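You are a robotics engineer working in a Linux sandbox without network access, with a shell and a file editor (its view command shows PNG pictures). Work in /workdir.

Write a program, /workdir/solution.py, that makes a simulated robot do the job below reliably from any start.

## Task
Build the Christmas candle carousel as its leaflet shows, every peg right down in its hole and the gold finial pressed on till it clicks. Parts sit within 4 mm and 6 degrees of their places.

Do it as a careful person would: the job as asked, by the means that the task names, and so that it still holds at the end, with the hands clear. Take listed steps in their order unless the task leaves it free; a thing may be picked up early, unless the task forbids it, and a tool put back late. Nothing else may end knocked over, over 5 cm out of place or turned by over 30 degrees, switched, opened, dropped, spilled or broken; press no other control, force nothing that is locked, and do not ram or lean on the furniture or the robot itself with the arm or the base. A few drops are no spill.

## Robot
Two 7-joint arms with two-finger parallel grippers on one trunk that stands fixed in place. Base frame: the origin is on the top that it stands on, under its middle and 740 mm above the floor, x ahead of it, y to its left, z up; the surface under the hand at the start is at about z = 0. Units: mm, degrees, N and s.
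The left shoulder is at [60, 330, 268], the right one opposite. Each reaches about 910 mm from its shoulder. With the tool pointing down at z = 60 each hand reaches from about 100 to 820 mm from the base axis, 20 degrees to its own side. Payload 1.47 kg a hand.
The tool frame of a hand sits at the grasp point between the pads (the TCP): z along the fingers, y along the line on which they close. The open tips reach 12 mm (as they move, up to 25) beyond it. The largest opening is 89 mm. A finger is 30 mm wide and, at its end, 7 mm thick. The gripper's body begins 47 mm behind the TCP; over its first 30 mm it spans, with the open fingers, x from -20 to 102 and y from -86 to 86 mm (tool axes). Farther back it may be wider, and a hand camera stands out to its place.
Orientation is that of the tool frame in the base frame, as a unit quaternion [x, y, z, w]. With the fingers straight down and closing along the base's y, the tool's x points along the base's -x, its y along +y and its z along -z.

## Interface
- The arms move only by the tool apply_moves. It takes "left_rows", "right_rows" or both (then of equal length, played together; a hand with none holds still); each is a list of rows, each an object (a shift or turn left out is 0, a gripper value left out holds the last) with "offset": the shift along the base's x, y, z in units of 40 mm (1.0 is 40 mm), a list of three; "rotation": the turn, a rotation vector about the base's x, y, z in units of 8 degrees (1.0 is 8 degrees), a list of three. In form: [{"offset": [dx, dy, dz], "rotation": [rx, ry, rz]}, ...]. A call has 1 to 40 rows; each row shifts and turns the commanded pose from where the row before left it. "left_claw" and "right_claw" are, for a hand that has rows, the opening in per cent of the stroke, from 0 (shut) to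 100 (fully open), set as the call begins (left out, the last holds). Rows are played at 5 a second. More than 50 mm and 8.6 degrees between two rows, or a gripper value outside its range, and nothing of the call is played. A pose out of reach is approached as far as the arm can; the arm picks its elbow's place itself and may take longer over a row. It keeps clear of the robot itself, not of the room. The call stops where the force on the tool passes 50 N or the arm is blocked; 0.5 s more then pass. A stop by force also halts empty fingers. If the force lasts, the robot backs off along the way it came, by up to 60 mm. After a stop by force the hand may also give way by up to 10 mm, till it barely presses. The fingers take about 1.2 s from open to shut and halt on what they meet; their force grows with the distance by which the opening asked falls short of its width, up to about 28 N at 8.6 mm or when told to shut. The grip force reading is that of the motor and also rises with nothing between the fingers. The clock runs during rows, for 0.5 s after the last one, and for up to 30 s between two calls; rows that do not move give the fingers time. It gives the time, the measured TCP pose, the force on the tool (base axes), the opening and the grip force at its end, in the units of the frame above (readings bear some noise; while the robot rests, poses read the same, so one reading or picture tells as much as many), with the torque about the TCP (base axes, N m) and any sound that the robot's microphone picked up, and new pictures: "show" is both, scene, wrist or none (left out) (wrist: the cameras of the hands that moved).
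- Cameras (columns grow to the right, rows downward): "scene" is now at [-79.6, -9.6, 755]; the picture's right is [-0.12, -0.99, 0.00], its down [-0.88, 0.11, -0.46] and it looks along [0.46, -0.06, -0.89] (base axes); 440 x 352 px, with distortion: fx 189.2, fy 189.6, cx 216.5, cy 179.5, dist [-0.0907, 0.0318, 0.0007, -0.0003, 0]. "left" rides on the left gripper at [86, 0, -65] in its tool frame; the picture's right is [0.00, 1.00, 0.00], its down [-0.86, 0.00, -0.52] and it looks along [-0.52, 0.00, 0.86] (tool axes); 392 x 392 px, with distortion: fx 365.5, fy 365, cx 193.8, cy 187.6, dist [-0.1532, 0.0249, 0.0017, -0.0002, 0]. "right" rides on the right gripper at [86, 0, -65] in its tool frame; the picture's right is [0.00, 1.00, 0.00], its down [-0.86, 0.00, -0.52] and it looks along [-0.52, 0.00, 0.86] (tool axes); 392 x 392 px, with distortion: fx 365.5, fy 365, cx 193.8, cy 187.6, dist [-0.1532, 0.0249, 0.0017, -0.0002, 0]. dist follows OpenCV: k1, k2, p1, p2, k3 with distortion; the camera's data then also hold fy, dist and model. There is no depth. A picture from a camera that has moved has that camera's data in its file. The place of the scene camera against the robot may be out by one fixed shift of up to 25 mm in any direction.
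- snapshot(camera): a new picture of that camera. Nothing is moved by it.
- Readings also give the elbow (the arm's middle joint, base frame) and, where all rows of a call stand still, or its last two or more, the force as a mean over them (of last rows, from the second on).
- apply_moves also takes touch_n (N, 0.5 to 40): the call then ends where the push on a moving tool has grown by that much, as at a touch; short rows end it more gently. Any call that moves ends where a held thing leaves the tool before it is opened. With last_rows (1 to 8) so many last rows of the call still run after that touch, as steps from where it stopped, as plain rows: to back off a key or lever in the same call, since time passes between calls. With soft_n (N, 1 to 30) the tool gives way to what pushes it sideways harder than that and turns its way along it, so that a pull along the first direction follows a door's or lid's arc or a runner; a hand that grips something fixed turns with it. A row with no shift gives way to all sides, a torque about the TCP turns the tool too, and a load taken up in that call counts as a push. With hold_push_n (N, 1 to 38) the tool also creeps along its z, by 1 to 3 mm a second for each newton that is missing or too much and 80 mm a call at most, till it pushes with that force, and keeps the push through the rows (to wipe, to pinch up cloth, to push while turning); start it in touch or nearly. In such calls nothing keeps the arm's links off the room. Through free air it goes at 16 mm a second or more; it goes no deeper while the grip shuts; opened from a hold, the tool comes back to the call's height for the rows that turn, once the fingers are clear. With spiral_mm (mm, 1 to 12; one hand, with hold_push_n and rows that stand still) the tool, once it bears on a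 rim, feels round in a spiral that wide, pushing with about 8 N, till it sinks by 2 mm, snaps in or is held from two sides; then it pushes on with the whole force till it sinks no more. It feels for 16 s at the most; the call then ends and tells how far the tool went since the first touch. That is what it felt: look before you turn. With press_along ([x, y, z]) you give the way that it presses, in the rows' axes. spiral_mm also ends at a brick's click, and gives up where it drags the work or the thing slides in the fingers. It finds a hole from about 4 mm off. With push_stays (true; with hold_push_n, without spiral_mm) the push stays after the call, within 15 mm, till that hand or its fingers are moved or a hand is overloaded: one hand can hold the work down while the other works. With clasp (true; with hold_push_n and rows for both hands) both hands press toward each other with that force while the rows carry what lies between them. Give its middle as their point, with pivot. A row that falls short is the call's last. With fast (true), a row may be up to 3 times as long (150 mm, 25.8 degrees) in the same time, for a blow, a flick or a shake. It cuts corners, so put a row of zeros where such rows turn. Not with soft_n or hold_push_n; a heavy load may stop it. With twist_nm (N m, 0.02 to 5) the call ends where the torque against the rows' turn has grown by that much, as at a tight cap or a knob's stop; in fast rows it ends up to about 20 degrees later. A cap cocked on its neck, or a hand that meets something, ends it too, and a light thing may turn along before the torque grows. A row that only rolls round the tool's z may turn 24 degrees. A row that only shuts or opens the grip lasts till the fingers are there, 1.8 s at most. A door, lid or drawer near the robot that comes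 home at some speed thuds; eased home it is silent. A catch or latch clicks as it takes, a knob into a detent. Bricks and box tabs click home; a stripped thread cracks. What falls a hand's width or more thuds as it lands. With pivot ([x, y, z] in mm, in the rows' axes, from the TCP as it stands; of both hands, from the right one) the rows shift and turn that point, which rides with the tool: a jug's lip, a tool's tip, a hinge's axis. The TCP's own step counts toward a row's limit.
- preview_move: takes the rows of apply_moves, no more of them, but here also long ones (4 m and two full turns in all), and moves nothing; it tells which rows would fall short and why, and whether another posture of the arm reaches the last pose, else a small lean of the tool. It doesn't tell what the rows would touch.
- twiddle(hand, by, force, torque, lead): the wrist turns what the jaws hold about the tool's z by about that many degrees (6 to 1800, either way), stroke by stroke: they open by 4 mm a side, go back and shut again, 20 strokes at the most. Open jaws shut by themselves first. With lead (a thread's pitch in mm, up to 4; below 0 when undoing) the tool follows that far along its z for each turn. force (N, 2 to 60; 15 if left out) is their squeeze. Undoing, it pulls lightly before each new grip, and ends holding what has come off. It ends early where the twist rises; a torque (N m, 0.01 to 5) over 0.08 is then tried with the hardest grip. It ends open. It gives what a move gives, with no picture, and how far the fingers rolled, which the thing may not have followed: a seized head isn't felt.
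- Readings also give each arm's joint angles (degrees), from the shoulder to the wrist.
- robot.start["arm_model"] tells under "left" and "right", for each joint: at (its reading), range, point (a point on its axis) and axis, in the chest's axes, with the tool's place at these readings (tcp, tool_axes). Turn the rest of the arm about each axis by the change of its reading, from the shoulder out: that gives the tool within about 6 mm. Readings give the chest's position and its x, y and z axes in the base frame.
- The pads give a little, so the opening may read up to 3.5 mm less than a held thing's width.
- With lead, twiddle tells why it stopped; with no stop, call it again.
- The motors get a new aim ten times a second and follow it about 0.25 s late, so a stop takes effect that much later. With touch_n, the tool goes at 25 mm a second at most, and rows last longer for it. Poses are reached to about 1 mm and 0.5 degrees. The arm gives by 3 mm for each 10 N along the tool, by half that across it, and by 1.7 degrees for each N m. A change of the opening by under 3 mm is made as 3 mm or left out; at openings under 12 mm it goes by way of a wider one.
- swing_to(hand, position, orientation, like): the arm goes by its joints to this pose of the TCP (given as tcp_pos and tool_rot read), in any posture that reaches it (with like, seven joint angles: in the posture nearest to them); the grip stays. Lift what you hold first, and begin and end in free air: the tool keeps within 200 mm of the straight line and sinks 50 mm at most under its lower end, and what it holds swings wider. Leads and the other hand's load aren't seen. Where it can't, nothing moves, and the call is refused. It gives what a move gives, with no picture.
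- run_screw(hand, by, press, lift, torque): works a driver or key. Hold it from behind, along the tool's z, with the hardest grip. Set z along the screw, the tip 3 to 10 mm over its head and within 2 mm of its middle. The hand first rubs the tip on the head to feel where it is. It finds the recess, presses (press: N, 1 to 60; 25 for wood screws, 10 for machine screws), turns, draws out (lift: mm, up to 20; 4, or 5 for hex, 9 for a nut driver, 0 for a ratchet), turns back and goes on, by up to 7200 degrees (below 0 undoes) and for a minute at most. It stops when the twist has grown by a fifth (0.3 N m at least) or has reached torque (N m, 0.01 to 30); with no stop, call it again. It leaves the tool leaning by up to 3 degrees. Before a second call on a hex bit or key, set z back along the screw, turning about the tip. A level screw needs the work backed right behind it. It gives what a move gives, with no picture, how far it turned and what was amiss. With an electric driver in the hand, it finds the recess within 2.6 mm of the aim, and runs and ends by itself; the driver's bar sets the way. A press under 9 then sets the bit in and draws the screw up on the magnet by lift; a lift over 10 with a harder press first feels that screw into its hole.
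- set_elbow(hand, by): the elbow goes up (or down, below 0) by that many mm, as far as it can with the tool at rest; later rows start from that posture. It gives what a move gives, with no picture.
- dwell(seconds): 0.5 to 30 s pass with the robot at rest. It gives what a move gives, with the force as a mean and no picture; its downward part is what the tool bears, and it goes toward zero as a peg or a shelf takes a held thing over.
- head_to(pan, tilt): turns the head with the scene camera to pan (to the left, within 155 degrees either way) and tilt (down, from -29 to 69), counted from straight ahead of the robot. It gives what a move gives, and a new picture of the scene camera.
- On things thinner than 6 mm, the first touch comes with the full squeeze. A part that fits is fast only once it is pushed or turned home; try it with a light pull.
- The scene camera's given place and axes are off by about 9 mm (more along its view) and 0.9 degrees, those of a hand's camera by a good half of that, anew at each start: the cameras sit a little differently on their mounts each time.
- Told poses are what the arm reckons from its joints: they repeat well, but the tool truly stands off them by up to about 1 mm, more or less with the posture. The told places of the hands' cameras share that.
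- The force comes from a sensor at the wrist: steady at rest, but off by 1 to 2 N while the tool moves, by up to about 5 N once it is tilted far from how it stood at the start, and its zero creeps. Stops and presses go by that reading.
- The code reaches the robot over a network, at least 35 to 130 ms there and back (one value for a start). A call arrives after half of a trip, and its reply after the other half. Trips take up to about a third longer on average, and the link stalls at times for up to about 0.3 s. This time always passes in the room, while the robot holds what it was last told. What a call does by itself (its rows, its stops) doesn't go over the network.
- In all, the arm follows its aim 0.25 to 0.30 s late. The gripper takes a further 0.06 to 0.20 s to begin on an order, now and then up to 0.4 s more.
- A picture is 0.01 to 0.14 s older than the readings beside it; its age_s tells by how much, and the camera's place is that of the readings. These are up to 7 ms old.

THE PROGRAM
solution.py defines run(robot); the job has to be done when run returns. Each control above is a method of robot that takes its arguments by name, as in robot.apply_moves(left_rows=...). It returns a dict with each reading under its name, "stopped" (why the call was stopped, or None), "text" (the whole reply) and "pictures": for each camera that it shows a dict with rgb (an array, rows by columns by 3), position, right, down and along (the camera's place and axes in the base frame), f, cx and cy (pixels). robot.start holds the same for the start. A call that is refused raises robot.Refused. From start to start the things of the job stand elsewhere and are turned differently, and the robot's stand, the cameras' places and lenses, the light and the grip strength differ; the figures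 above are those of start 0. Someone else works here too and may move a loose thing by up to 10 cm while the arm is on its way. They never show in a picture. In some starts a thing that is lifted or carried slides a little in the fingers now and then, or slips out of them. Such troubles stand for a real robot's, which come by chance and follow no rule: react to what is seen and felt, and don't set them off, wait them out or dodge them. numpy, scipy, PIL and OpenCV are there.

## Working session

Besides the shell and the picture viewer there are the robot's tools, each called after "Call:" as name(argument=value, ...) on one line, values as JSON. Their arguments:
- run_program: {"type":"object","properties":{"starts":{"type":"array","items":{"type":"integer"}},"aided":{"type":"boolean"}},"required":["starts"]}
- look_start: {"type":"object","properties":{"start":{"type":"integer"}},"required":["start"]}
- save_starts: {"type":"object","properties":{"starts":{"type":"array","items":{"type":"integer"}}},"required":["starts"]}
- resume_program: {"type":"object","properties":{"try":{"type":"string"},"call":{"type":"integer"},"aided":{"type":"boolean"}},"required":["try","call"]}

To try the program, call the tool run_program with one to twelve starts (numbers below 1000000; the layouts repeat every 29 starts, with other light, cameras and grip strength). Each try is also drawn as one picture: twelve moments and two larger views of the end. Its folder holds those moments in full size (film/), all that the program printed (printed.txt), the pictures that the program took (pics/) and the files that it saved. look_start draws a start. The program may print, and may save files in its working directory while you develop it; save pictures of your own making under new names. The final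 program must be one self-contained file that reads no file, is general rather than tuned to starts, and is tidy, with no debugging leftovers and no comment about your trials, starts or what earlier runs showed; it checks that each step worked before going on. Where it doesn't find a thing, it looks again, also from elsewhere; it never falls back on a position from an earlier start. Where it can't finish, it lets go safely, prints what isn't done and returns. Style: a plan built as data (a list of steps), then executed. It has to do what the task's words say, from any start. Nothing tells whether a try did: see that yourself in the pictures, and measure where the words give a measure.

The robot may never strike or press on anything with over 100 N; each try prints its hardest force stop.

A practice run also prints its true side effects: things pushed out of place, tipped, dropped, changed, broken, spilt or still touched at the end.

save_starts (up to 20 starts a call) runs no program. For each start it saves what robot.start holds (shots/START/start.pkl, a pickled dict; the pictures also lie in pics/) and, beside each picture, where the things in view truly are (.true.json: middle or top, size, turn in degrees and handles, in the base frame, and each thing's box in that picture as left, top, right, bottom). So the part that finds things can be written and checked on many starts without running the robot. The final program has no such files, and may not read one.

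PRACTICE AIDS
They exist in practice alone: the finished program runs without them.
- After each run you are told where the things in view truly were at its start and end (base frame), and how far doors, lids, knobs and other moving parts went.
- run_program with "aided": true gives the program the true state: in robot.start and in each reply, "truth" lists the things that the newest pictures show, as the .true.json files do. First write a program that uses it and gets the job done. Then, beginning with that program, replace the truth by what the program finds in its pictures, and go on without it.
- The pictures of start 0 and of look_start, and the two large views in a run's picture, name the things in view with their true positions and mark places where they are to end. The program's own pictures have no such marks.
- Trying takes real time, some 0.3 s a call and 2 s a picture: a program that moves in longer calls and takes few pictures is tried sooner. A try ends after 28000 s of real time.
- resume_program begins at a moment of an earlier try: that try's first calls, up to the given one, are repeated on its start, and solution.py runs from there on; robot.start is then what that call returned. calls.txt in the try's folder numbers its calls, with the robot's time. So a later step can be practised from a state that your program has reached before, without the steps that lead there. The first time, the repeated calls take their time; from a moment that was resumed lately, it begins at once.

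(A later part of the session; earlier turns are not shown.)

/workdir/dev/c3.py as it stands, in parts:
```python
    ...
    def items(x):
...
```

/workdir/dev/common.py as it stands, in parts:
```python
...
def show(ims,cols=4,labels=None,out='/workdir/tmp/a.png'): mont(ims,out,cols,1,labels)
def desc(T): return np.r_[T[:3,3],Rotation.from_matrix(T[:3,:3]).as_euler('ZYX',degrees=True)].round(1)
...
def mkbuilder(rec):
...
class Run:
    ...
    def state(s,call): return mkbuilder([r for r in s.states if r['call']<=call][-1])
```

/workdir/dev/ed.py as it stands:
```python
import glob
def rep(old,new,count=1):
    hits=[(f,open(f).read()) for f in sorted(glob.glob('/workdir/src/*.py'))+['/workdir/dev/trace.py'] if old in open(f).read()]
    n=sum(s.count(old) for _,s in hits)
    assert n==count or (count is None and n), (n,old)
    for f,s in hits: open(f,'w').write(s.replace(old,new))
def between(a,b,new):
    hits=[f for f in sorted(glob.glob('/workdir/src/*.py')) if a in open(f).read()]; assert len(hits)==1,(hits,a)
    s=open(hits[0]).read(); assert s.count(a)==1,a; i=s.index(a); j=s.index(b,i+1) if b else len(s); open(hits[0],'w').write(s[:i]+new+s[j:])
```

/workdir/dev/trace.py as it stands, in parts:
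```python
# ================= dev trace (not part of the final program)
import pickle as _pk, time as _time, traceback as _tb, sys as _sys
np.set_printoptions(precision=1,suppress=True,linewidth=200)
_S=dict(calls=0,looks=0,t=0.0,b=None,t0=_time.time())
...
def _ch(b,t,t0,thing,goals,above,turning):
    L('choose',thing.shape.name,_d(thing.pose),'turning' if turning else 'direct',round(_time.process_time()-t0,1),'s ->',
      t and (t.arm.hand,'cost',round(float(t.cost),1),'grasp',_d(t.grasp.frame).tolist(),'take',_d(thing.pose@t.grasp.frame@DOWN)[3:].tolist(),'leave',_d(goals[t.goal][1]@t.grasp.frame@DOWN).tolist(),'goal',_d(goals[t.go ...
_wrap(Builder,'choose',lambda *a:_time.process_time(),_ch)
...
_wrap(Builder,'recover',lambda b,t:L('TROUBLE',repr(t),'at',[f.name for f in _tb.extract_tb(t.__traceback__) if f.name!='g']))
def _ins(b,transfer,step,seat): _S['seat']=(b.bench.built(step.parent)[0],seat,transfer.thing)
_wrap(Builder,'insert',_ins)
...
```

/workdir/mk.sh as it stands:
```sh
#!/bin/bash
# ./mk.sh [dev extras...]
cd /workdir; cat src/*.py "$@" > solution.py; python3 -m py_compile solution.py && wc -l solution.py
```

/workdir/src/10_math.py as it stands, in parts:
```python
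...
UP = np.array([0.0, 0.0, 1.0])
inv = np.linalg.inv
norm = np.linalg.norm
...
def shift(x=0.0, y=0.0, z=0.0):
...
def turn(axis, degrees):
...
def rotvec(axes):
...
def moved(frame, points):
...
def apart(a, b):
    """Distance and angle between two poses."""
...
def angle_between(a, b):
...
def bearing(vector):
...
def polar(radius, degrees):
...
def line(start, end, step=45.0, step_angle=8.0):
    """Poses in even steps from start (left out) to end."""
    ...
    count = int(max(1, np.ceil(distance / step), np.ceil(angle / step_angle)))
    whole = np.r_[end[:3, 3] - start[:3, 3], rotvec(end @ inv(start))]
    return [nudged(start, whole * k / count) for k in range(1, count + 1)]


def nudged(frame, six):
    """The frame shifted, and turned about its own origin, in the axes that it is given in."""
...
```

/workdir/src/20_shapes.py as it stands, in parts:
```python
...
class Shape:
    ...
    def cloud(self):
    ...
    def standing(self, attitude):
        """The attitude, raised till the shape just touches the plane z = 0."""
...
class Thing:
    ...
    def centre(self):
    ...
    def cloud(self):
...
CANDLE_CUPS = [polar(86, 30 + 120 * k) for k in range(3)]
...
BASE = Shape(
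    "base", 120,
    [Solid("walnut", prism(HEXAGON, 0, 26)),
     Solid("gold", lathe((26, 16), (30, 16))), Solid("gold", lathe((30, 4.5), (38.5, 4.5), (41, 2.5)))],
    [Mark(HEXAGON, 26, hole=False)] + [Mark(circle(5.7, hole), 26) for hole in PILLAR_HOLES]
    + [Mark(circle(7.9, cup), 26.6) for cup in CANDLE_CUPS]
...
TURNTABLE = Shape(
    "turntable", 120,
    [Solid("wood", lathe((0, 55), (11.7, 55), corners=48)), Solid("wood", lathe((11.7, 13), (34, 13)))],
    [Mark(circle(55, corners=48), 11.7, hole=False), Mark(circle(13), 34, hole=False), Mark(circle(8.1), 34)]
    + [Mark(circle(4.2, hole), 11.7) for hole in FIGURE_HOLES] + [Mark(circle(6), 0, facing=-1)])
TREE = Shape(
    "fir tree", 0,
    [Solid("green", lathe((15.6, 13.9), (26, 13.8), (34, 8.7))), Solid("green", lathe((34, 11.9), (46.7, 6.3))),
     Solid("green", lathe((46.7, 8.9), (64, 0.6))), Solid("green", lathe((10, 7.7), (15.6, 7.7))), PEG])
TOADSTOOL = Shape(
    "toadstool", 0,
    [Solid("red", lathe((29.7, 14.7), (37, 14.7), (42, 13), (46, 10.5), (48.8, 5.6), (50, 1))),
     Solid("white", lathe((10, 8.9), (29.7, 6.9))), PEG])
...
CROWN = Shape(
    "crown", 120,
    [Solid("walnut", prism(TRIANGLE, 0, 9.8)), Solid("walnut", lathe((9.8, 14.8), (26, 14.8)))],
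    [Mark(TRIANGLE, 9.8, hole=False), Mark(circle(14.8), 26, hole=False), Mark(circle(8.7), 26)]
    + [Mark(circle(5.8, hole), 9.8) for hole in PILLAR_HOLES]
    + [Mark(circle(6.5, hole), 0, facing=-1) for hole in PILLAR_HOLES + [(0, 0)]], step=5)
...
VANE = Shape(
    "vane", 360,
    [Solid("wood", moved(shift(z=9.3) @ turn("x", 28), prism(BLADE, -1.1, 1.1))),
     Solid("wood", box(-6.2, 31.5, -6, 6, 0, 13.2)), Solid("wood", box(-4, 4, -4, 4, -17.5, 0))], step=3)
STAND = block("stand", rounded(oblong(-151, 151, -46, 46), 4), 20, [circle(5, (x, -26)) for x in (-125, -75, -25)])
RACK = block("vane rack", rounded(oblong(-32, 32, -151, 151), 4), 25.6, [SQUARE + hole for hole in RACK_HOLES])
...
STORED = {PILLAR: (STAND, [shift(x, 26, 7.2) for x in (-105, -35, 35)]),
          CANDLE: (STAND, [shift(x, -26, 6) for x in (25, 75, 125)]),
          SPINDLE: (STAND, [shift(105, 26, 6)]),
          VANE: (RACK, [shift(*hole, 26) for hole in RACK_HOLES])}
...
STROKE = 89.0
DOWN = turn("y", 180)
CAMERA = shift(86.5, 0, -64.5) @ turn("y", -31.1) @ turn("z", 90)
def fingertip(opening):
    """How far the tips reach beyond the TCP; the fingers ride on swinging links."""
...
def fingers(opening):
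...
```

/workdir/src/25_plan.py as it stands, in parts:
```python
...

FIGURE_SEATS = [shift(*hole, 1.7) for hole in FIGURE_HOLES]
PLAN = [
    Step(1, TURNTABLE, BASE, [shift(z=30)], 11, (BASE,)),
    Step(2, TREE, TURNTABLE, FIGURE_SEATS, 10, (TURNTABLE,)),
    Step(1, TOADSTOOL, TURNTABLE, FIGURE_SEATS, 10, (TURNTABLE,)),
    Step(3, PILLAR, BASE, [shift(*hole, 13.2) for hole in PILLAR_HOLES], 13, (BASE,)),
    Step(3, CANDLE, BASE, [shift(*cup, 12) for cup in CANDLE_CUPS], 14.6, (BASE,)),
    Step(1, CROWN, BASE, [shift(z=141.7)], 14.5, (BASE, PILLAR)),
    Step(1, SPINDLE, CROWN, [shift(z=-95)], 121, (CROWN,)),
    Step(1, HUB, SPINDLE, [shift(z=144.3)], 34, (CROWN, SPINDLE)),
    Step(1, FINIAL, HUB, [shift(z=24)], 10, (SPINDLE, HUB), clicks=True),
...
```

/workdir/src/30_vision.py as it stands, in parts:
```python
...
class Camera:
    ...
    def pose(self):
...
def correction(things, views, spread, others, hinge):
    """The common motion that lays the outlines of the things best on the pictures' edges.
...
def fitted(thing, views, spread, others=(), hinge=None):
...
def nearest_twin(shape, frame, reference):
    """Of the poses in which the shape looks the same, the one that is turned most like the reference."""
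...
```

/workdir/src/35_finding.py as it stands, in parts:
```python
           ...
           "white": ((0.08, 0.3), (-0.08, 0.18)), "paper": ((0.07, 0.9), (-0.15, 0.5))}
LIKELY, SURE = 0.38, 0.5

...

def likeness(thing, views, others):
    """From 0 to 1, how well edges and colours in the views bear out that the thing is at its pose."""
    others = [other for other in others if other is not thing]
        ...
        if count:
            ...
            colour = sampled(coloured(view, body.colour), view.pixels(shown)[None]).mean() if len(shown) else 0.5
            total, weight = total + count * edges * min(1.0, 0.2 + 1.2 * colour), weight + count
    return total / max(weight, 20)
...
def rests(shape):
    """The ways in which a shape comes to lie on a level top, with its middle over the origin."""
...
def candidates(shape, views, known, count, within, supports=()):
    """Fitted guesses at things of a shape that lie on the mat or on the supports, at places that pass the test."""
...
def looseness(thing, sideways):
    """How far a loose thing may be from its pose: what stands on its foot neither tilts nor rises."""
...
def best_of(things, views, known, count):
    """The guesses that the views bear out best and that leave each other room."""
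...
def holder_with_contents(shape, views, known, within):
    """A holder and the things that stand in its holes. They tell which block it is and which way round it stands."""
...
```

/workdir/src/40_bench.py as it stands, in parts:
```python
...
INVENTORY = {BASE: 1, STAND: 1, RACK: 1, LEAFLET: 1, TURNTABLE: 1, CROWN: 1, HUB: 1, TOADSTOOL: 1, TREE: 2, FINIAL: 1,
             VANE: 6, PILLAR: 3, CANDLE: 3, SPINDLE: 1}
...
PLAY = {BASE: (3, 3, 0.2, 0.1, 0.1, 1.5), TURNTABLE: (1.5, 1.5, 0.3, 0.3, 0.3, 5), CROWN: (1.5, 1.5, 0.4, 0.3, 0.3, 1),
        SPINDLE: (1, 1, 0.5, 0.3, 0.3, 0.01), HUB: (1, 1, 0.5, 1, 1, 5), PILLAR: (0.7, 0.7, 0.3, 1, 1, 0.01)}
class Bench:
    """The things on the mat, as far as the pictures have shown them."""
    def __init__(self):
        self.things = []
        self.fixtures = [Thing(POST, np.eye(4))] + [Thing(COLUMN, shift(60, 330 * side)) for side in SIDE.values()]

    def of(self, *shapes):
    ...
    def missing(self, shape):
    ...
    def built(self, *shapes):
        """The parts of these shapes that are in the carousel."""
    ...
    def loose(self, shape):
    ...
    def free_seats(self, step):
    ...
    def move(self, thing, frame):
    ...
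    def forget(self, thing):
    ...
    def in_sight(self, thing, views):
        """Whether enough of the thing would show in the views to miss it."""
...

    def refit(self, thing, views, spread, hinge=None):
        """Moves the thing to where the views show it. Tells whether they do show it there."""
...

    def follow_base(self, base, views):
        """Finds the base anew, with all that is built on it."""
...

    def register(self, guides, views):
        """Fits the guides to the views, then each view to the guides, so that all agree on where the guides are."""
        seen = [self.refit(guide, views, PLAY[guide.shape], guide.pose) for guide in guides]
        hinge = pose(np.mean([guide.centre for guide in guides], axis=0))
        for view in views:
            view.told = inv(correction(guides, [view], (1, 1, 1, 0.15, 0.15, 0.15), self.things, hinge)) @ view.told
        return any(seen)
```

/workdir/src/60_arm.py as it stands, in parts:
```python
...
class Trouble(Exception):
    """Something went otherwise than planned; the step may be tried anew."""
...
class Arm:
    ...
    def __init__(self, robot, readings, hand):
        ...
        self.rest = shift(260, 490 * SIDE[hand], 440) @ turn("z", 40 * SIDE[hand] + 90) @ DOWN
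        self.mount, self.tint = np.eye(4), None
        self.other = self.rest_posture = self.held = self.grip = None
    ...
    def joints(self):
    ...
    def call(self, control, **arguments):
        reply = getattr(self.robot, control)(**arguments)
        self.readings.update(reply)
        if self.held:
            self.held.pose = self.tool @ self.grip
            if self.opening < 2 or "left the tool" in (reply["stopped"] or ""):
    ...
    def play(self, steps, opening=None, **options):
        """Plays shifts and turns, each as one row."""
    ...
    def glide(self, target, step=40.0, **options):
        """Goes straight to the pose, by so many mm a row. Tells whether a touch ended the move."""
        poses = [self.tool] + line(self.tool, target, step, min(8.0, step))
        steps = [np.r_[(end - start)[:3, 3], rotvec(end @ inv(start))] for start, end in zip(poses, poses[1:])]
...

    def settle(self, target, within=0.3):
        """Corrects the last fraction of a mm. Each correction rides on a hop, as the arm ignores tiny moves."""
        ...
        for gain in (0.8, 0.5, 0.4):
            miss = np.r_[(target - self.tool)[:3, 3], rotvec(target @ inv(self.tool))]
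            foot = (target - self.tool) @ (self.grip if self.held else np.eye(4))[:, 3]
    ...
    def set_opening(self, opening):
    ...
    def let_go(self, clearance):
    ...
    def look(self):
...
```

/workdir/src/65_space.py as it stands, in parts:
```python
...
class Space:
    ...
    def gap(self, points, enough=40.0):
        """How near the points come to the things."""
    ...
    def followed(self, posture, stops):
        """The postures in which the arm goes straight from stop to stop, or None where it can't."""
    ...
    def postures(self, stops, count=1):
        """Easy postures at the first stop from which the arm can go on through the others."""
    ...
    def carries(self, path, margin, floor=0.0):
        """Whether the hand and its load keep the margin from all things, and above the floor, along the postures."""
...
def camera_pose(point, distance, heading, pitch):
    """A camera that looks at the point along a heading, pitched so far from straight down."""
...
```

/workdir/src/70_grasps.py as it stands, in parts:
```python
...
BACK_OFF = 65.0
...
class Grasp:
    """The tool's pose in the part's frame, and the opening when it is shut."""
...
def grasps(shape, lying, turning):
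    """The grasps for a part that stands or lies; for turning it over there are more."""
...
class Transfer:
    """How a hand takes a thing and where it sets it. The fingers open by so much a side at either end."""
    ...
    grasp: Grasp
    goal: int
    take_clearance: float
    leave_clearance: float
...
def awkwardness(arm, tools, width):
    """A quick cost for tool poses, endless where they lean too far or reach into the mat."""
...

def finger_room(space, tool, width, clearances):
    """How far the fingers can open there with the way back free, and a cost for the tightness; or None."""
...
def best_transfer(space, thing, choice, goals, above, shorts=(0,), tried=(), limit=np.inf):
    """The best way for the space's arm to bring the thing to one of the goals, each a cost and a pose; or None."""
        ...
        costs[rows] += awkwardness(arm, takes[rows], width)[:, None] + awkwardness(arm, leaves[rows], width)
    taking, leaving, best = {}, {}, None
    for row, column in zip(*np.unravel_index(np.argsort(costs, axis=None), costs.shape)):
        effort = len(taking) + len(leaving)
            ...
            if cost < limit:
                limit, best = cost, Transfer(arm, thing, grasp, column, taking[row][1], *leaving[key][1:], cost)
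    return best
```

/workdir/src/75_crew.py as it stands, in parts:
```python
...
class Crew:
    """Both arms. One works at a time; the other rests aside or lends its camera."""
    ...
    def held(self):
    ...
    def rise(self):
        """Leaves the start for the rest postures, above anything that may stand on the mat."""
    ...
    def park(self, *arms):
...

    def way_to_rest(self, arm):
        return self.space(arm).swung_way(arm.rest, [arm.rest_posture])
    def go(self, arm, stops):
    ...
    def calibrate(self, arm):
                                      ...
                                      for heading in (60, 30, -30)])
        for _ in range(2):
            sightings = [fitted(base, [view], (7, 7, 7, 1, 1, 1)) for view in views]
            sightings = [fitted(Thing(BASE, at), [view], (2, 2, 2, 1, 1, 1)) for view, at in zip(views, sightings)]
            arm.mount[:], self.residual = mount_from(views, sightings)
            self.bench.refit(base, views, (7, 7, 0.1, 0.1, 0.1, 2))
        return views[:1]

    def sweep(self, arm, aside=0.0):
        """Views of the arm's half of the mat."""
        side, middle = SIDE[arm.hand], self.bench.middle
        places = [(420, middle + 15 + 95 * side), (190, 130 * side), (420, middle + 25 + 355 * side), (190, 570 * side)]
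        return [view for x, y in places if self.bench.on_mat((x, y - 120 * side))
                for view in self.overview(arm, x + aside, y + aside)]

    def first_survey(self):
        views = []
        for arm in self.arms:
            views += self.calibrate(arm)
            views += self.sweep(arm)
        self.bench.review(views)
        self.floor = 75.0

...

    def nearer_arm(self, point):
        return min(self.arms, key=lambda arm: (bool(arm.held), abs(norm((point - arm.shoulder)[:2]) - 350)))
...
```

```bash
cd /workdir/dev; python3 - <<'EOF'
from ed import *
rep('''def likeness(thing, views, others):
    """From 0 to 1, how well edges and colours in the views bear out that the thing is at its pose."""''','''def likeness(thing, views, others, trust=0.2):
    """From 0 to 1, how well the views bear out that the thing is at its pose. Edges of a wrong colour count by trust."""''')
rep('min(1.0, 0.2 + 1.2 * colour)','min(1.0, trust + 1.2 * colour)')
between('    def refit(self','    def follow_base','''    def best_fit(self, thing, views, spread, hinge=None):
        """A copy of the thing, fitted to the views; within a wider spread, where it fits poorly."""
        others = [other for other in self.things if other is not thing]
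        guesses = []
        for shares in ((1, 0.4), (2.5, 1, 0.4)):
            guess = Thing(thing.shape, thing.pose)
            for share in shares:
                guess.pose = fitted(guess, views, share * np.array(spread), others, hinge)
            guess.pose = nearest_twin(thing.shape, guess.pose, thing.pose)
            guess.merit = likeness(guess, views, others, 0.7) - 0.04 * len(guesses)
            guesses.append(guess)
            if guess.merit > GOOD:
                break
        return max(guesses, key=lambda one: one.merit)

    def refit(self, thing, views, spread, hinge=None):
        """Moves the thing to where the views show it. Tells whether they do show it there."""
        guess = self.best_fit(thing, views, spread, hinge)
        if guess.merit > LIKELY:
            self.move(thing, guess.pose)
            thing.merit = guess.merit
        return guess.merit > LIKELY

    def nested(self, shape, views):
        """Fitted guesses at things of a shape that have dropped into a hole that is made for them."""
        holes = [(step.parent, step.seats) for step in PLAN if step.shape is shape and self.built(step.parent)]
        holes += [STORED[shape]] if shape in STORED else []
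        guesses = [Thing(shape, home.pose @ hole, home) for kind, places in holes for home in self.of(kind) for hole in places]
        for guess in guesses:
            guess.pose = fitted(guess, views, (1, 1, 0.5, 1, 1, 2), self.things, guess.pose)
        return [guess for guess in guesses if likeness(guess, views, self.things) > GOOD]

    def search(self, shape, views, least=LIKELY):
        """Adds the missing things of a shape that the views show."""
        count, found = self.missing(shape), []
        if count and shape in (STAND, RACK):
            found = holder_with_contents(shape, views, self.things, self.on_mat)
        elif count:
            dropped = shape in self.dropped
            supports = self.of(RACK, STAND, BASE, TURNTABLE, CROWN) if dropped else self.of(RACK) * (shape is VANE)
            guesses = candidates(shape, views, self.things, 6 + 5 * count + 10 * dropped, self.on_mat, supports)
            found = best_of(guesses + (self.nested(shape, views) if dropped else []), views, self.things, count)
        self.things += [thing for thing in found if thing.merit > least]

    def review(self, views, held=(), least=LIKELY):
        """Drops the things that the views should show and don't, and looks for all that are missing."""
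        for thing in [one for one in self.things if one.home is None and one not in held]:
            if self.in_sight(thing, views) and self.best_fit(thing, views, 0.5 * looseness(thing, 4)).merit < LIKELY:
                if thing.shape is BASE:
                    self.follow_base(thing, views)
                else:
                    self.forget(thing)
        for shape in INVENTORY:
            self.search(shape, views, least)

''')
rep('''        self.things = []
''','''        self.things, self.dropped = [], set()
''')
rep('LIKELY, SURE = 0.38, 0.5','LIKELY, SURE, GOOD = 0.38, 0.5, 0.62')
rep('shift(*hole, 13.2)','shift(*hole, 12.8)'); rep('shift(*cup, 12) for cup in CANDLE_CUPS], 14.6','shift(*cup, 11.2) for cup in CANDLE_CUPS], 15.4'); rep('shift(z=141.7)','shift(z=141.2)'); rep('shift(*hole, 1.7)','shift(*hole, 2)'); rep('shift(z=144.3)]','shift(z=143.8)]')

# arm
rep('''        self.readings.update(reply)
''','''        self.readings.update(reply)
        self.clicks += any(word in str(reply.get("heard")) for word in ("snap", "click"))
''')
rep('self.mount, self.tint = np.eye(4), None','self.mount, self.tint, self.clicks = np.eye(4), None, 0')
between('''        poses = [self.tool] + line(self.tool, target, step''','    def settle','''        for _ in range(2):
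            poses = [self.tool] + line(self.tool, target, step, min(8.0, step))
            steps = [difference(start, end) for start, end in zip(poses, poses[1:])]
            if any(self.play(steps[k:k + 40], **options)["stopped"] for k in range(0, len(steps), 40)):
                return True
            distance, angle = apart(self.tool, target)
            if distance < 10 and angle < 4:
                return False
        raise Trouble(f"the {self.hand} arm fell short by {distance:.0f} mm and {angle:.0f} degrees")

    def press(self, most):
        """Presses straight down, a little harder each time, till something clicks or the force is reached."""
        start, zero, clicks, total = self.tool, self.force[2], self.clicks, np.zeros(6)
        while self.clicks == clicks and self.force[2] - zero < most and total[2] > -45:
            step = 0.6 * difference(self.tool, start)
            step[2] = -2.0
            self.play([step])
            total += step
        self.play([-total / 4] * 4)

''')
rep('miss = np.r_[(target - self.tool)[:3, 3], rotvec(target @ inv(self.tool))]','miss = difference(self.tool, target)')
rep('''    whole = np.r_[end[:3, 3] - start[:3, 3], rotvec(end @ inv(start))]
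    return [nudged(start, whole * k / count) for k in range(1, count + 1)]
''','''    whole = difference(start, end)
    return [nudged(start, whole * k / count) for k in range(1, count + 1)]


def difference(start, end):
    """The shift and the rotation vector that lead from one pose to another."""
    return np.r_[end[:3, 3] - start[:3, 3], rotvec(end @ inv(start))]
''')
# grasps
rep('''    taking, leaving, best = {}, {}, None
''','''    taking, leaving, best = {0: (0, 0)} if arm.held else {}, {}, None
''')
rep('''    goal: int
''','''    goal: np.ndarray
''')
rep('Transfer(arm, thing, grasp, column,','Transfer(arm, thing, grasp, goals[column][1],')
rep('goals[t.goal][1]','t.goal',2)
rep("def _ins(b,transfer,step,seat): _S['seat']=(b.bench.built(step.parent)[0],seat,transfer.thing)","def _ins(b,transfer,step): p=b.bench.built(step.parent)[0]; _S['seat']=(p,inv(p.pose)@transfer.goal,transfer.thing)")
rep("import pickle as _pk","import warnings; warnings.filterwarnings('ignore','Gimbal')\nimport pickle as _pk")
# crew
rep('''    def way_to_rest(self, arm):''','''    def withdraw(self, arm):
        """Draws a hand out from among the things: upwards with a load, else back along its fingers."""
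        for _ in range(6):
            if self.space(arm).carries(arm.joints[None], 6):
                break
            arm.glide(shift(z=30) @ arm.tool if arm.held else arm.tool @ shift(z=-30), 5, touch_n=8)

    def way_to_rest(self, arm):''')
rep('''    def nearer_arm(self''','''    def look_round(self, place):
        """Views of a place from above and from two sides."""
        arm = self.nearer_arm(place)
        views = self.overview(arm, *place[:2])
        outward = bearing(place - arm.shoulder)
        for side in (-1, 1):
            options = product((400, 470), (32, 20), (80, 50, 110, 20))
            views += self.view_from(arm, [camera_pose((*place[:2], 20), distance, outward + side * aside, pitch) @ inv(CAMERA)
                                          for distance, pitch, aside in options])
        return views

    def nearer_arm(self''')
EOF
cat > ../src/80_builder.py <<'EOF'


# ---------------------------------------------------------------- building

HOVER = 35.0
# Rolls in which a vane may be laid down, with their costs. From the cheap ones it comes to rest with its peg down.
VANE_LAYS = {-30: 0, -42: 0.5, -15: 0.3, 0: 0.8, 20: 2, 35: 3, -85: 12, -100: 13}
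# Nearly shut, the fingers straddle the finial's spike and bear on its ball.
PRESS_OPENING = 8.0
PRESS_GRASPS = [Grasp(turn("z", spin) @ shift(z=36 + fingertip(PRESS_OPENING)) @ DOWN, PRESS_OPENING, 0)
                for spin in range(0, 360, 30)]


class Builder:
    """Carries out the steps of the plan."""

    def __init__(self, robot):
        self.bench = Bench()
        self.crew = Crew(robot, self.bench)
        self.tried, self.inspected, self.clicked, self.surveys, self.refusals = [], {}, set(), 0, 0

    def left_of(self, step):
        return step.count - sum(not step.clicks or part in self.clicked for part in self.bench.built(step.shape))

    def carry_out(self, step):
        """Works at a step till its parts are in. Tells whether they are."""
        for _ in range(10 + 5 * step.count):
            if not self.left_of(step):
                break
            try:
                self.advance(step)
            except Trouble as trouble:
                print(f"{step.shape.name}: {trouble}")
                self.recover(trouble)
        return not self.left_of(step)

    def advance(self, step):
        """Does the next thing that the step needs: takes a part, seats it, lays it down to take it better, or presses it."""
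        unpressed = [part for part in self.bench.built(step.shape) if step.clicks and part not in self.clicked]
        if unpressed:
            self.press_home(unpressed[0])
            return
        thing = self.crew.held[0] if self.crew.held else self.next_part(step.shape)
        parent, = self.bench.built(step.parent)
        seats = [(0, parent.pose @ seat @ turn("z", spin))
                 for seat in self.bench.free_seats(step) for spin in range(0, 360, step.shape.period or 15)]
        direct = self.choose(thing, seats, step.entry + HOVER, False) if self.refusals < 2 else None
        transfer = direct or self.choose(thing, self.free_places(thing), 10 + HOVER, True)
        if not transfer:
            thing.merit -= 0.2
            raise Trouble("no hand can take it anywhere")
        if not transfer.arm.held:
            self.take(transfer, step.entry + HOVER)
        if direct:
            self.insert(transfer, step)
        else:
            self.lay_down(transfer)

    def recover(self, trouble):
        """Brings the hands into free air, and looks for what has been dropped."""
        dropped = self.crew.held if isinstance(trouble, Lost) else []
        for arm in self.crew.arms:
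            if arm.held in dropped:
                self.bench.dropped.add(arm.held.shape)
                arm.let_go(0)
            self.crew.withdraw(arm)
        for thing in dropped:
            self.relocate(thing)

    # ------------------------------------------------------------ choosing

    def next_part(self, shape):
        """The part to take next, with its pose well known. First go those that lie on a holder, then those in one."""
        if not self.bench.loose(shape):
            self.look_again()
        if not self.bench.loose(shape):
            raise Trouble("it isn't to be seen")
        thing = max(self.bench.loose(shape),
                    key=lambda one: one.merit + (0.3 if one.home else 0.6 if one.cloud[:, 2].min() > 10 else 0))
        if thing not in self.inspected and (thing.merit < SURE or not thing.home and thing.pose[2, 2] < 0.99):
            there, self.inspected[thing] = self.crew.inspect(thing)
            if not there:
                self.relocate(thing)
                raise Trouble("it wasn't where it had been")
        return thing

    def choose(self, thing, goals, above, turning):
        """The best transfer of the thing to one of the goals, by the hand that holds it or else by either; or None."""
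        best = None
        for arm in [one for one in self.crew.arms if one.held] or self.crew.arms:
            space = self.crew.space(arm, thing, [arm.other.rest_posture])
            choice = [Grasp(inv(arm.grip), arm.opening, 0)] if arm.held else grasps(thing.shape, thing.pose[2, 2] < 0.8, turning)
            shorts = (0, 2.5, 5) if thing.shape in (TREE, TOADSTOOL) or arm.held else (0,)
            best = best_transfer(space, thing, choice, goals, above, shorts, self.tried, best.cost if best else np.inf) or best
        return best

    def free_spots(self, thing):
        """The three places on the mat with the most room for a thing. Tall things need a wider berth."""
        points = np.vstack([other.cloud for other in self.bench.obstacles if other is not thing])
        spots = np.array([spot for spot in product(range(120, 520, 20), range(-520, 600, 20))
                          if -400 < spot[1] - self.bench.middle < 470], float)
        room = np.minimum(cKDTree(points[:, :2]).query(spots)[0], thing.shape.radius + 60)
        room += np.minimum(cKDTree(points[points[:, 2] > 70, :2]).query(spots)[0], 200) / 4
        room -= norm(spots - thing.centre[:2], axis=1) / 50
        for _ in range(3):
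            yield spots[room.argmax()]
            room[norm(spots - spots[room.argmax()], axis=1) < 100] = -np.inf

    def free_places(self, thing):
        """Poses on the mat in which the thing may be laid down, each after a cost for how well it can be taken again."""
        shape, goals = thing.shape, []
        spaces = [self.crew.space(arm, thing, [arm.other.rest_posture]) for arm in self.crew.arms]
        lays = [(3 * k, rest, rest) for k, rest in enumerate(rests(shape))]
        if shape is VANE:
            lays = [(cost, turn("x", roll), rests(VANE)[0]) for roll, cost in VANE_LAYS.items()]
        for (rank, spot), yaw, (cost, attitude, rest) in product(enumerate(self.free_spots(thing)), range(0, 360, 30), lays):
            place, laid = shift(*spot) @ turn("z", yaw), shape.standing(attitude)
            resting = Thing(shape, place @ rest)
            if spaces[0].gap(resting.cloud) > 15:
                cost += rank + min(10, *(unhandiness(space, resting) for space in spaces))
                goals.append((cost, place @ shift(*-moved(laid, shape.centre)[:2]) @ laid))
        return goals

    # ------------------------------------------------------------ looking again

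    def look_again(self):
        self.surveys += 1
        self.crew.survey((40, -40, 0)[self.surveys % 3])

    def relocate(self, thing):
        """Looks for a thing that isn't where it was, first round that place and then everywhere."""
        self.bench.forget(thing)
        self.bench.review(self.crew.look_round(thing.centre), self.crew.held, SURE)
        if self.bench.missing(thing.shape):
            self.look_again()

    def find_anew(self, thing):
        """Looks how a thing has come to rest."""
        _, views = self.crew.inspect(thing)
        self.bench.forget(thing)
        before = self.bench.of(thing.shape)
        self.bench.search(thing.shape, views, SURE)
        self.inspected.update({new: views for new in self.bench.of(thing.shape) if new not in before})
        if self.bench.of(thing.shape) == before:
            self.relocate(thing)

    # ------------------------------------------------------------ taking and laying down

    def take(self, transfer, lift):
        arm, thing, grasp = transfer.arm, transfer.thing, transfer.grasp
        tool, opening = thing.pose @ grasp.frame, min(STROKE, grasp.width + 2 * transfer.take_clearance)
        self.tried.append((arm, grasp))
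        self.crew.park(arm.other)
        self.crew.open(arm, opening)
        self.crew.go(arm, [tool @ shift(z=-BACK_OFF), tool, shift(z=lift) @ tool])
        self.last_look(arm, thing)
        tool = thing.pose @ grasp.frame
        arm.glide(tool @ shift(z=-BACK_OFF + 10), 10)
        touched = arm.glide(tool @ shift(z=-12), 5, touch_n=4) or arm.glide(tool, 3, touch_n=3)
        reached = not touched or apart(arm.tool, tool)[0] < 2.5
        if reached:
            arm.set_opening(0)
        if not reached or not -4 < arm.opening - grasp.width < 3:
            arm.set_opening(opening)
            arm.glide(tool @ shift(z=-BACK_OFF), 8)
            thing.merit = LIKELY
            raise Trouble("the fingers didn't shut on it" if reached else "the fingers met something on their way")
        thing.home, arm.held, arm.grip, self.refusals = None, thing, inv(grasp.frame), 0
        arm.glide(shift(z=20) @ arm.tool, 4)
        arm.glide(shift(z=lift) @ tool, 15)

    def last_look(self, arm, thing):
        """Measures a thing with the hand that is about to take it."""
        planned, view, earlier = thing.pose, arm.look(), self.inspected.pop(thing, [])
        if self.bench.in_sight(thing, [view]):
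            if not self.crew.confirm(thing, [view]):
                self.relocate(thing)
                raise Trouble("it wasn't where it had been")
            if max(apart(planned, thing.pose)) > 9:
                thing.merit = LIKELY
                raise Trouble("it has shifted")
            if earlier:
                self.bench.align([thing], earlier, view)
                self.crew.confirm(thing, [view] + earlier)

    def lay_down(self, transfer):
        arm, thing = transfer.arm, transfer.thing
        tool = transfer.goal @ inv(arm.grip)
        self.crew.go(arm, [shift(z=10 + HOVER) @ tool, tool, tool @ shift(z=-BACK_OFF)])
        if not arm.glide(shift(z=12) @ tool, 5, touch_n=4):
            arm.glide(shift(z=transfer.short) @ tool, 2, touch_n=1.5)
        arm.let_go(transfer.leave_clearance)
        self.refusals = 0
        arm.glide(arm.tool @ shift(z=-BACK_OFF), 6)
        self.find_anew(thing)

    # ------------------------------------------------------------ seating

    def measure(self, arm, guides, views):
        """Finds where the guides are, and how the part sits in the hand."""
        thing, hinge = arm.held, arm.tool @ shift(z=15)
        there = self.bench.register(guides, views)
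        others = [other for other in self.bench.things if other is not thing]
        guesses = []
        for tilt in (0, -12, 12, -25, 25, -40, 40, -60, 60):
            guess = Thing(thing.shape, hinge @ turn("y", tilt) @ inv(hinge) @ thing.pose)
            for spread in ((3, 0.8, 4, 2, 5, 2), (1, 0.7, 1, 1, 2, 1)):
                guess.pose = fitted(guess, views, spread, others, hinge)
            guess.merit = likeness(guess, views, others, 0.7) - abs(tilt) / 400
            guesses.append(guess)
            if guess.merit > GOOD:
                break
        best = max(guesses, key=lambda one: one.merit)
        if best.merit > LIKELY:
            thing.pose, thing.merit = nearest_twin(thing.shape, best.pose, thing.pose), best.merit
            arm.grip = inv(arm.tool) @ thing.pose
        return there

    def insert(self, transfer, step):
        arm, thing = transfer.arm, transfer.thing
        parent, = self.bench.built(step.parent)
        guides, seat, clicks = self.bench.built(*step.guides), inv(parent.pose) @ transfer.goal, arm.clicks

        def tool_at(height):
            return parent.pose @ seat @ shift(z=height) @ inv(arm.grip)

        def height():
            return (inv(parent.pose @ seat) @ thing.pose)[2, 3]

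        def stops():
            return [tool_at(step.entry + HOVER), tool_at(0), tool_at(0) @ shift(z=-BACK_OFF)]

        self.crew.open(arm.other)
        self.crew.go(arm, stops())
        self.measure(arm, guides, [arm.look()])
        if max(apart(transfer.grasp.frame, inv(arm.grip))) > 7:
            return
        self.crew.go(arm, stops())
        arm.glide(tool_at(step.entry + 12), 5, touch_n=4)
        path = self.crew.space(arm).followed(arm.joints, stops()[1:])
        swept = [arm.joints] if path is None else [arm.joints, *path]
        own = arm.look()
        views = [own] + self.crew.close_view(arm.other, thing, [own], guides, swept, (230, 270, 320))
        lookers = [arm, arm.other][:len(views)]
        for attempt in range(8):
            before = tool_at(step.entry)
            if not self.measure(arm, guides, views):
                self.bench.review(self.crew.look_round(parent.centre), self.crew.held, SURE)
                raise Trouble("its seat isn't where it was")
            distance, angle = apart(before, tool_at(step.entry))
            arm.glide(tool_at(step.entry + 5), 4)
            if angle < 4 and distance < 5 or attempt > 1:
                aside = shift(*polar(0.8 if attempt > 2 else 0, 137.5 * attempt))
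                arm.settle(aside @ tool_at(step.entry + 2))
                arm.glide(aside @ tool_at(max(step.entry - 7, transfer.short)), 1, touch_n=2.5)
                if height() < step.entry - 3:
                    for force in (3, 7):
                        if height() > transfer.short + 1:
                            arm.glide(tool_at(transfer.short or -force), 2, touch_n=force)
                    if height() < transfer.short + 2.5 + 3 * step.clicks:
                        break
                arm.glide(shift(z=step.entry + 5 - height()) @ arm.tool, 4)
            views = [looker.look() for looker in lookers]
        else:
            self.refusals += 1
            raise Trouble("it won't go in")
        if arm.clicks > clicks:
            self.clicked.add(thing)
        arm.let_go(transfer.leave_clearance)
        arm.glide(arm.tool @ shift(z=-BACK_OFF), 6)
        self.check_seated(thing, step, seat, [looker.look() for looker in lookers])

    def check_seated(self, thing, step, seat, views):
        parent, = self.bench.built(step.parent)
        thing.pose = parent.pose @ seat
        self.bench.register(self.bench.built(*step.guides), views)
        thing.pose = parent.pose @ seat
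        if not self.bench.refit(thing, views, (1.5, 1.5, 3, 3, 3, 3), thing.pose):
            self.bench.dropped.add(thing.shape)
            self.relocate(thing)
            raise Trouble("it didn't stay in its seat")
        thing.pose = nearest_twin(thing.shape, thing.pose, parent.pose @ seat if thing.shape.period else parent.pose)
        off = inv(parent.pose @ seat) @ thing.pose
        if norm(off[:3, 3]) > 3.5 + 2 * step.clicks or angle_between(off[:3, 2], UP) > 5:
            raise Trouble("it doesn't sit right")
        thing.home = parent
        self.tried.clear()

    def press_home(self, part):
        """Presses a part that sits on its seat down from above, till it clicks."""
        def cost(pair):
            arm, grasp = pair
            return awkwardness(arm, part.pose @ grasp.frame, grasp.width) + apart(arm.tool, part.pose @ grasp.frame)[1] / 180

        for arm, grasp in sorted(product(self.crew.arms, PRESS_GRASPS), key=cost):
            stops = [shift(z=BACK_OFF) @ part.pose @ grasp.frame, part.pose @ grasp.frame]
            if (arm, grasp) not in self.tried and self.crew.space(arm, part, [arm.other.rest_posture]).postures(stops):
                break
        else:
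            raise Trouble("no hand can get over it")
        self.tried.append((arm, grasp))
        self.crew.open(arm, PRESS_OPENING)
        self.crew.go(arm, stops)
        self.bench.refit(part, [arm.look()], (1.5, 1.5, 0.3, 0.3, 0.3, 0.01))
        tool, clicks = pose((part.pose @ grasp.frame)[:3, 3], stops[1][:3, :3]), arm.clicks
        arm.glide(shift(z=18) @ tool, 8)
        arm.settle(shift(z=15) @ tool, 0.6)
        arm.glide(shift(z=-4) @ tool, 2, touch_n=3)
        if apart(arm.tool, tool)[0] < 5:
            arm.press(41)
        arm.glide(stops[0], 6)
        if arm.clicks == clicks:
            raise Trouble("it didn't click")
        self.clicked.add(part)


def run(robot):
    builder = Builder(robot)
    builder.crew.rise()
    builder.crew.first_survey()
    for step in PLAN:
        if not builder.carry_out(step):
            break
    builder.crew.park(*builder.crew.arms)
    undone = [f"{builder.left_of(step)} x {step.shape.name}" for step in PLAN if builder.left_of(step)]
    print("not done: " + ", ".join(undone) if undone else "the carousel is built")
EOF
python3 - <<'EOF'
from ed import *
rep('''def finger_room(''','''def unhandiness(space, thing):
    """A quick cost for taking a thing as it lies, so that it can be seated."""
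    choice = grasps(thing.shape, thing.pose[2, 2] < 0.8, False)
    tools = thing.pose @ np.array([grasp.frame for grasp in choice])
    cost = awkwardness(space.arm, tools, choice[0].width)
    wrists = (tools[:, :3, 3] - 170 * tools[:, :3, 2])[np.isfinite(cost)]
    room = np.minimum(space.tree.query(wrists, distance_upper_bound=100)[0], 100)
    return (cost[np.isfinite(cost)] + (100 - room) / 8).min(initial=np.inf)


def finger_room(''')
between('    def register(self',None,'''    def register(self, guides, views):
        """Fits the guides to the views, then each view to the guides. Tells whether the views show the guides."""
        seen = [self.refit(guide, views, PLAY[guide.shape], guide.pose) for guide in guides]
        self.align(guides, views)
        return any(seen)

    def align(self, things, views):
        """Corrects the told pose of each view a little, so that all agree on where the things are."""
        hinge = pose(np.mean([thing.centre for thing in things], axis=0))
        for view in views:
            view.told = inv(correction(things, [view], (1, 1, 1, 0.15, 0.15, 0.15), self.things, hinge)) @ view.told
''')
rep('self.bench.align([thing], earlier, view)','self.bench.align([thing], earlier)')
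EOF
cat > t5.py <<'EOF'
from common import *
R=Run('013_start1'); b=R.state(108); t=b.bench.loose(TREE)[0]; t0=time.time(); g=b.free_places(t); print(time.time()-t0,len(g))
for c,p in sorted(g,key=lambda x:x[0])[::6]: print(round(c,1),desc(p),p[:3,2])
tr=b.choose(t,g,45,True); print(time.time()-t0,desc(tr.goal),tr.goal[:3,2],tr.cost); t.pose=tr.goal
def direct(b,t,step):
    p,=b.bench.built(step.parent); return b.choose(t,[(0,p.pose@s@turn('z',k)) for s in b.bench.free_seats(step) for k in range(0,360,step.shape.period or 15)],step.entry+HOVER,False)
tr=direct(b,t,PLAN[1]); print(tr and tr.cost)
for st in (1,3,4):
    b=Run(f'013_start{st}'); b=mkbuilder([s for s in b.states if all(a['held'] is None for a in s['arms'])][-1])
    for t in b.bench.loose(VANE):
        t0=time.time(); tr=direct(b,t,PLAN[-1]); k='direct'
        if not tr: tr=b.choose(t,b.free_places(t),45,True); k='relay'
        print(st,desc(t.pose),k,tr and (tr.arm.hand,round(tr.cost,1),desc(tr.grasp.frame),desc(tr.goal)),round(time.time()-t0,1))
EOF
python3 t5.py 2>&1 | grep -v -i gimbal; cd ..; ./mk.sh dev/trace.py
```

```text
2.2222390174865723 72
0.2 [500. 100.   0.   0.   0.   0.] [0. 0. 1.]
0.2 [500. 100.   0. 180.   0.   0.] [0. 0. 1.]
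1.2 [ 180. -160.    0.    0.    0.    0.] [0. 0. 1.]
1.2 [ 180. -160.    0.  180.    0.    0.] [0. 0. 1.]
2.6 [ 260.  360.    0. -120.    0.    0.] [0. 0. 1.]
2.6 [260. 360.   0. 120.   0.   0.] [0. 0. 1.]
5.0 [516.   73.3  19.3 -89.1  74.8 150.9] [-0.5   0.84 -0.23]
6.2 [ 473.3   84.    19.3 -179.1   74.8  150.9] [ 0.84  0.5  -0.23]
6.9 [ 233.3  344.    19.3 -179.1   74.8  150.9] [ 0.84  0.5  -0.23]
7.3 [468.9  99.5  19.3 150.9  74.8 150.9] [ 0.97  0.01 -0.23]
8.6 [499.5 131.1  19.3  60.9  74.8 150.9] [ 0.01 -0.97 -0.23]
11.5 [ 164.8 -187.2   19.3 -149.1   74.8  150.9] [ 0.47  0.85 -0.23]
3.4043800830841064 [516.   73.3  19.3 -89.1  74.8 150.9] [-0.5   0.84 -0.23] 11.681799821285363
17.93341622330788
1 [363.6 327.6  25.9  -3.6  -0.8   1.2] direct ('left', np.float64(3.7), array([ 17. ,   0. ,  29.6, 180. , -15. , 180. ]), array([331.5, 183.1, 213. ,  25.9,   0.4,   0.3])) 1.9
1 [366.3 381.2  26.   -3.4  -1.2   0.7] direct ('left', np.float64(3.1), array([ 15. ,   0. ,  26.4, 180. ,   0. , 180. ]), array([331.5, 183.1, 213. ,  25.9,   0.4,   0.3])) 1.3
1 [369.  434.6  26.2  -3.2  -1.    0.2] direct ('left', np.float64(2.5), array([ 15. ,   0. ,  26.4, 180. ,   0. , 180. ]), array([331.5, 183.1, 213. ,  25.9,   0.4,   0.3])) 1.0
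1 [479.3 669.2  18.7 154.8  13.1 -25.8] direct ('left', np.float64(5.3), array([ 15. ,   0. ,  26.4, 180. ,   0. , 180. ]), array([ 293.8,  164.7,  213.3, -154.1,   -0.4,   -0.3])) 1.5
1 [276.1 605.9  19.2  98.2  14.2 -27.7] direct ('left', np.float64(4.4), array([ 17. ,   0. ,  29.6, 180. , -15. , 180. ]), array([331.5, 183.1, 213. ,  25.9,   0.4,   0.3])) 1.3
1 [272.2 549.5  19.  -91.2  14.5 -28. ] direct ('left', np.float64(3.4), array([ 13. ,   0. ,  29.6, 180. ,  15. , 180. ]), array([311.2, 152.9, 213.2, -94.1,   0. ,  -0.5])) 1.2
3 [366.7 185.7  25.7   1.3  -0.9   0.9] direct ('left', np.float64(2.4), array([ 15. ,   0. ,  26.4, 180. ,   0. , 180. ]), array([334.5, -31.7, 213.5,  31.5,  -0.1,  -0.1])) 1.9
3 [365.3 239.3  25.4   1.4  -1.    0.5] direct ('left', np.float64(2.7), array([ 15. ,   0. ,  26.4, 180. ,   0. , 180. ]), array([334.5, -31.7, 213.5,  31.5,  -0.1,  -0.1])) 1.9
3 [364.  293.5  25.3   1.3  -1.    0.4] direct ('left', np.float64(3.1), array([ 15. ,   0. ,  26.4, 180. ,   0. , 180. ]), array([334.5, -31.7, 213.5,  31.5,  -0.1,  -0.1])) 1.9
3 [368.2 131.7  26.    1.3  -0.7   1. ] direct ('left', np.float64(2.2), array([ 15. ,   0. ,  26.4, 180. ,   0. , 180. ]), array([334.5, -31.7, 213.5,  31.5,  -0.1,  -0.1])) 1.9
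3 [442.7 411.   20.   69.7  14.8 -28.7] direct ('left', np.float64(5.9), array([ 15. ,   0. ,  26.4, 180. ,   0. , 180. ]), array([316.1, -21.7, 213.5,  91.5,   0.1,  -0.2])) 1.2
3 [184.8 486.7  19.  -59.2  14.8 -26.2] direct ('left', np.float64(2.9), array([ 13. ,   0. ,  29.6, 180. ,  15. , 180. ]), array([317.2, -63.7, 213.5, -88.5,  -0.1,   0.2])) 0.6
4 [360.1 507.1  25.8  -1.4  -1.3   0. ] direct ('left', np.float64(2.1), array([ 15. ,   0. ,  26.4, 180. ,   0. , 180. ]), array([354.1, 195.2, 214.1,  25.4,  -0.5,   0.5])) 0.9
4 [359.3 452.8  26.1  -1.2  -0.6  -0.2] direct ('left', np.float64(2.5), array([ 15. ,   0. ,  26.4, 180. ,   0. , 180. ]), array([354.1, 195.2, 214.1,  25.4,  -0.5,   0.5])) 1.0
4 [287.1 554.5  18.5 133.9  13.6 -27.4] direct ('left', np.float64(6.5), array([ 13. ,   0. ,  29.6, 180. ,  15. , 180. ]), array([317.8, 198.1, 214. , 145.4,  -0.2,  -0.7])) 2.2
4 [552.8  27.3  19.6  16.6  13.6 -28.9] direct ('right', np.float64(7.7), array([  9.4,   0. ,  31. , 180. ,  30. , 180. ]), array([354.1, 195.2, 214.1,  25.4,  -0.5,   0.5])) 1.5
4 [461.9 352.3  20.4 178.6 -10.1  -1.1] direct ('left', np.float64(4.7), array([ 20.6,   0. ,  31. , 180. , -30. , 180. ]), array([333.4, 165.2, 213.6, -94.6,   0.7,   0.2])) 0.8
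4 [466.9 690.1  19.7 -31.5  14.6 -28.2] direct ('left', np.float64(6.3), array([ 13. ,   0. ,  29.6, 180. ,  15. , 180. ]), array([ 316.1,  177.1,  213.7, -154.6,    0.5,   -0.5])) 1.2
2130 solution.py
```

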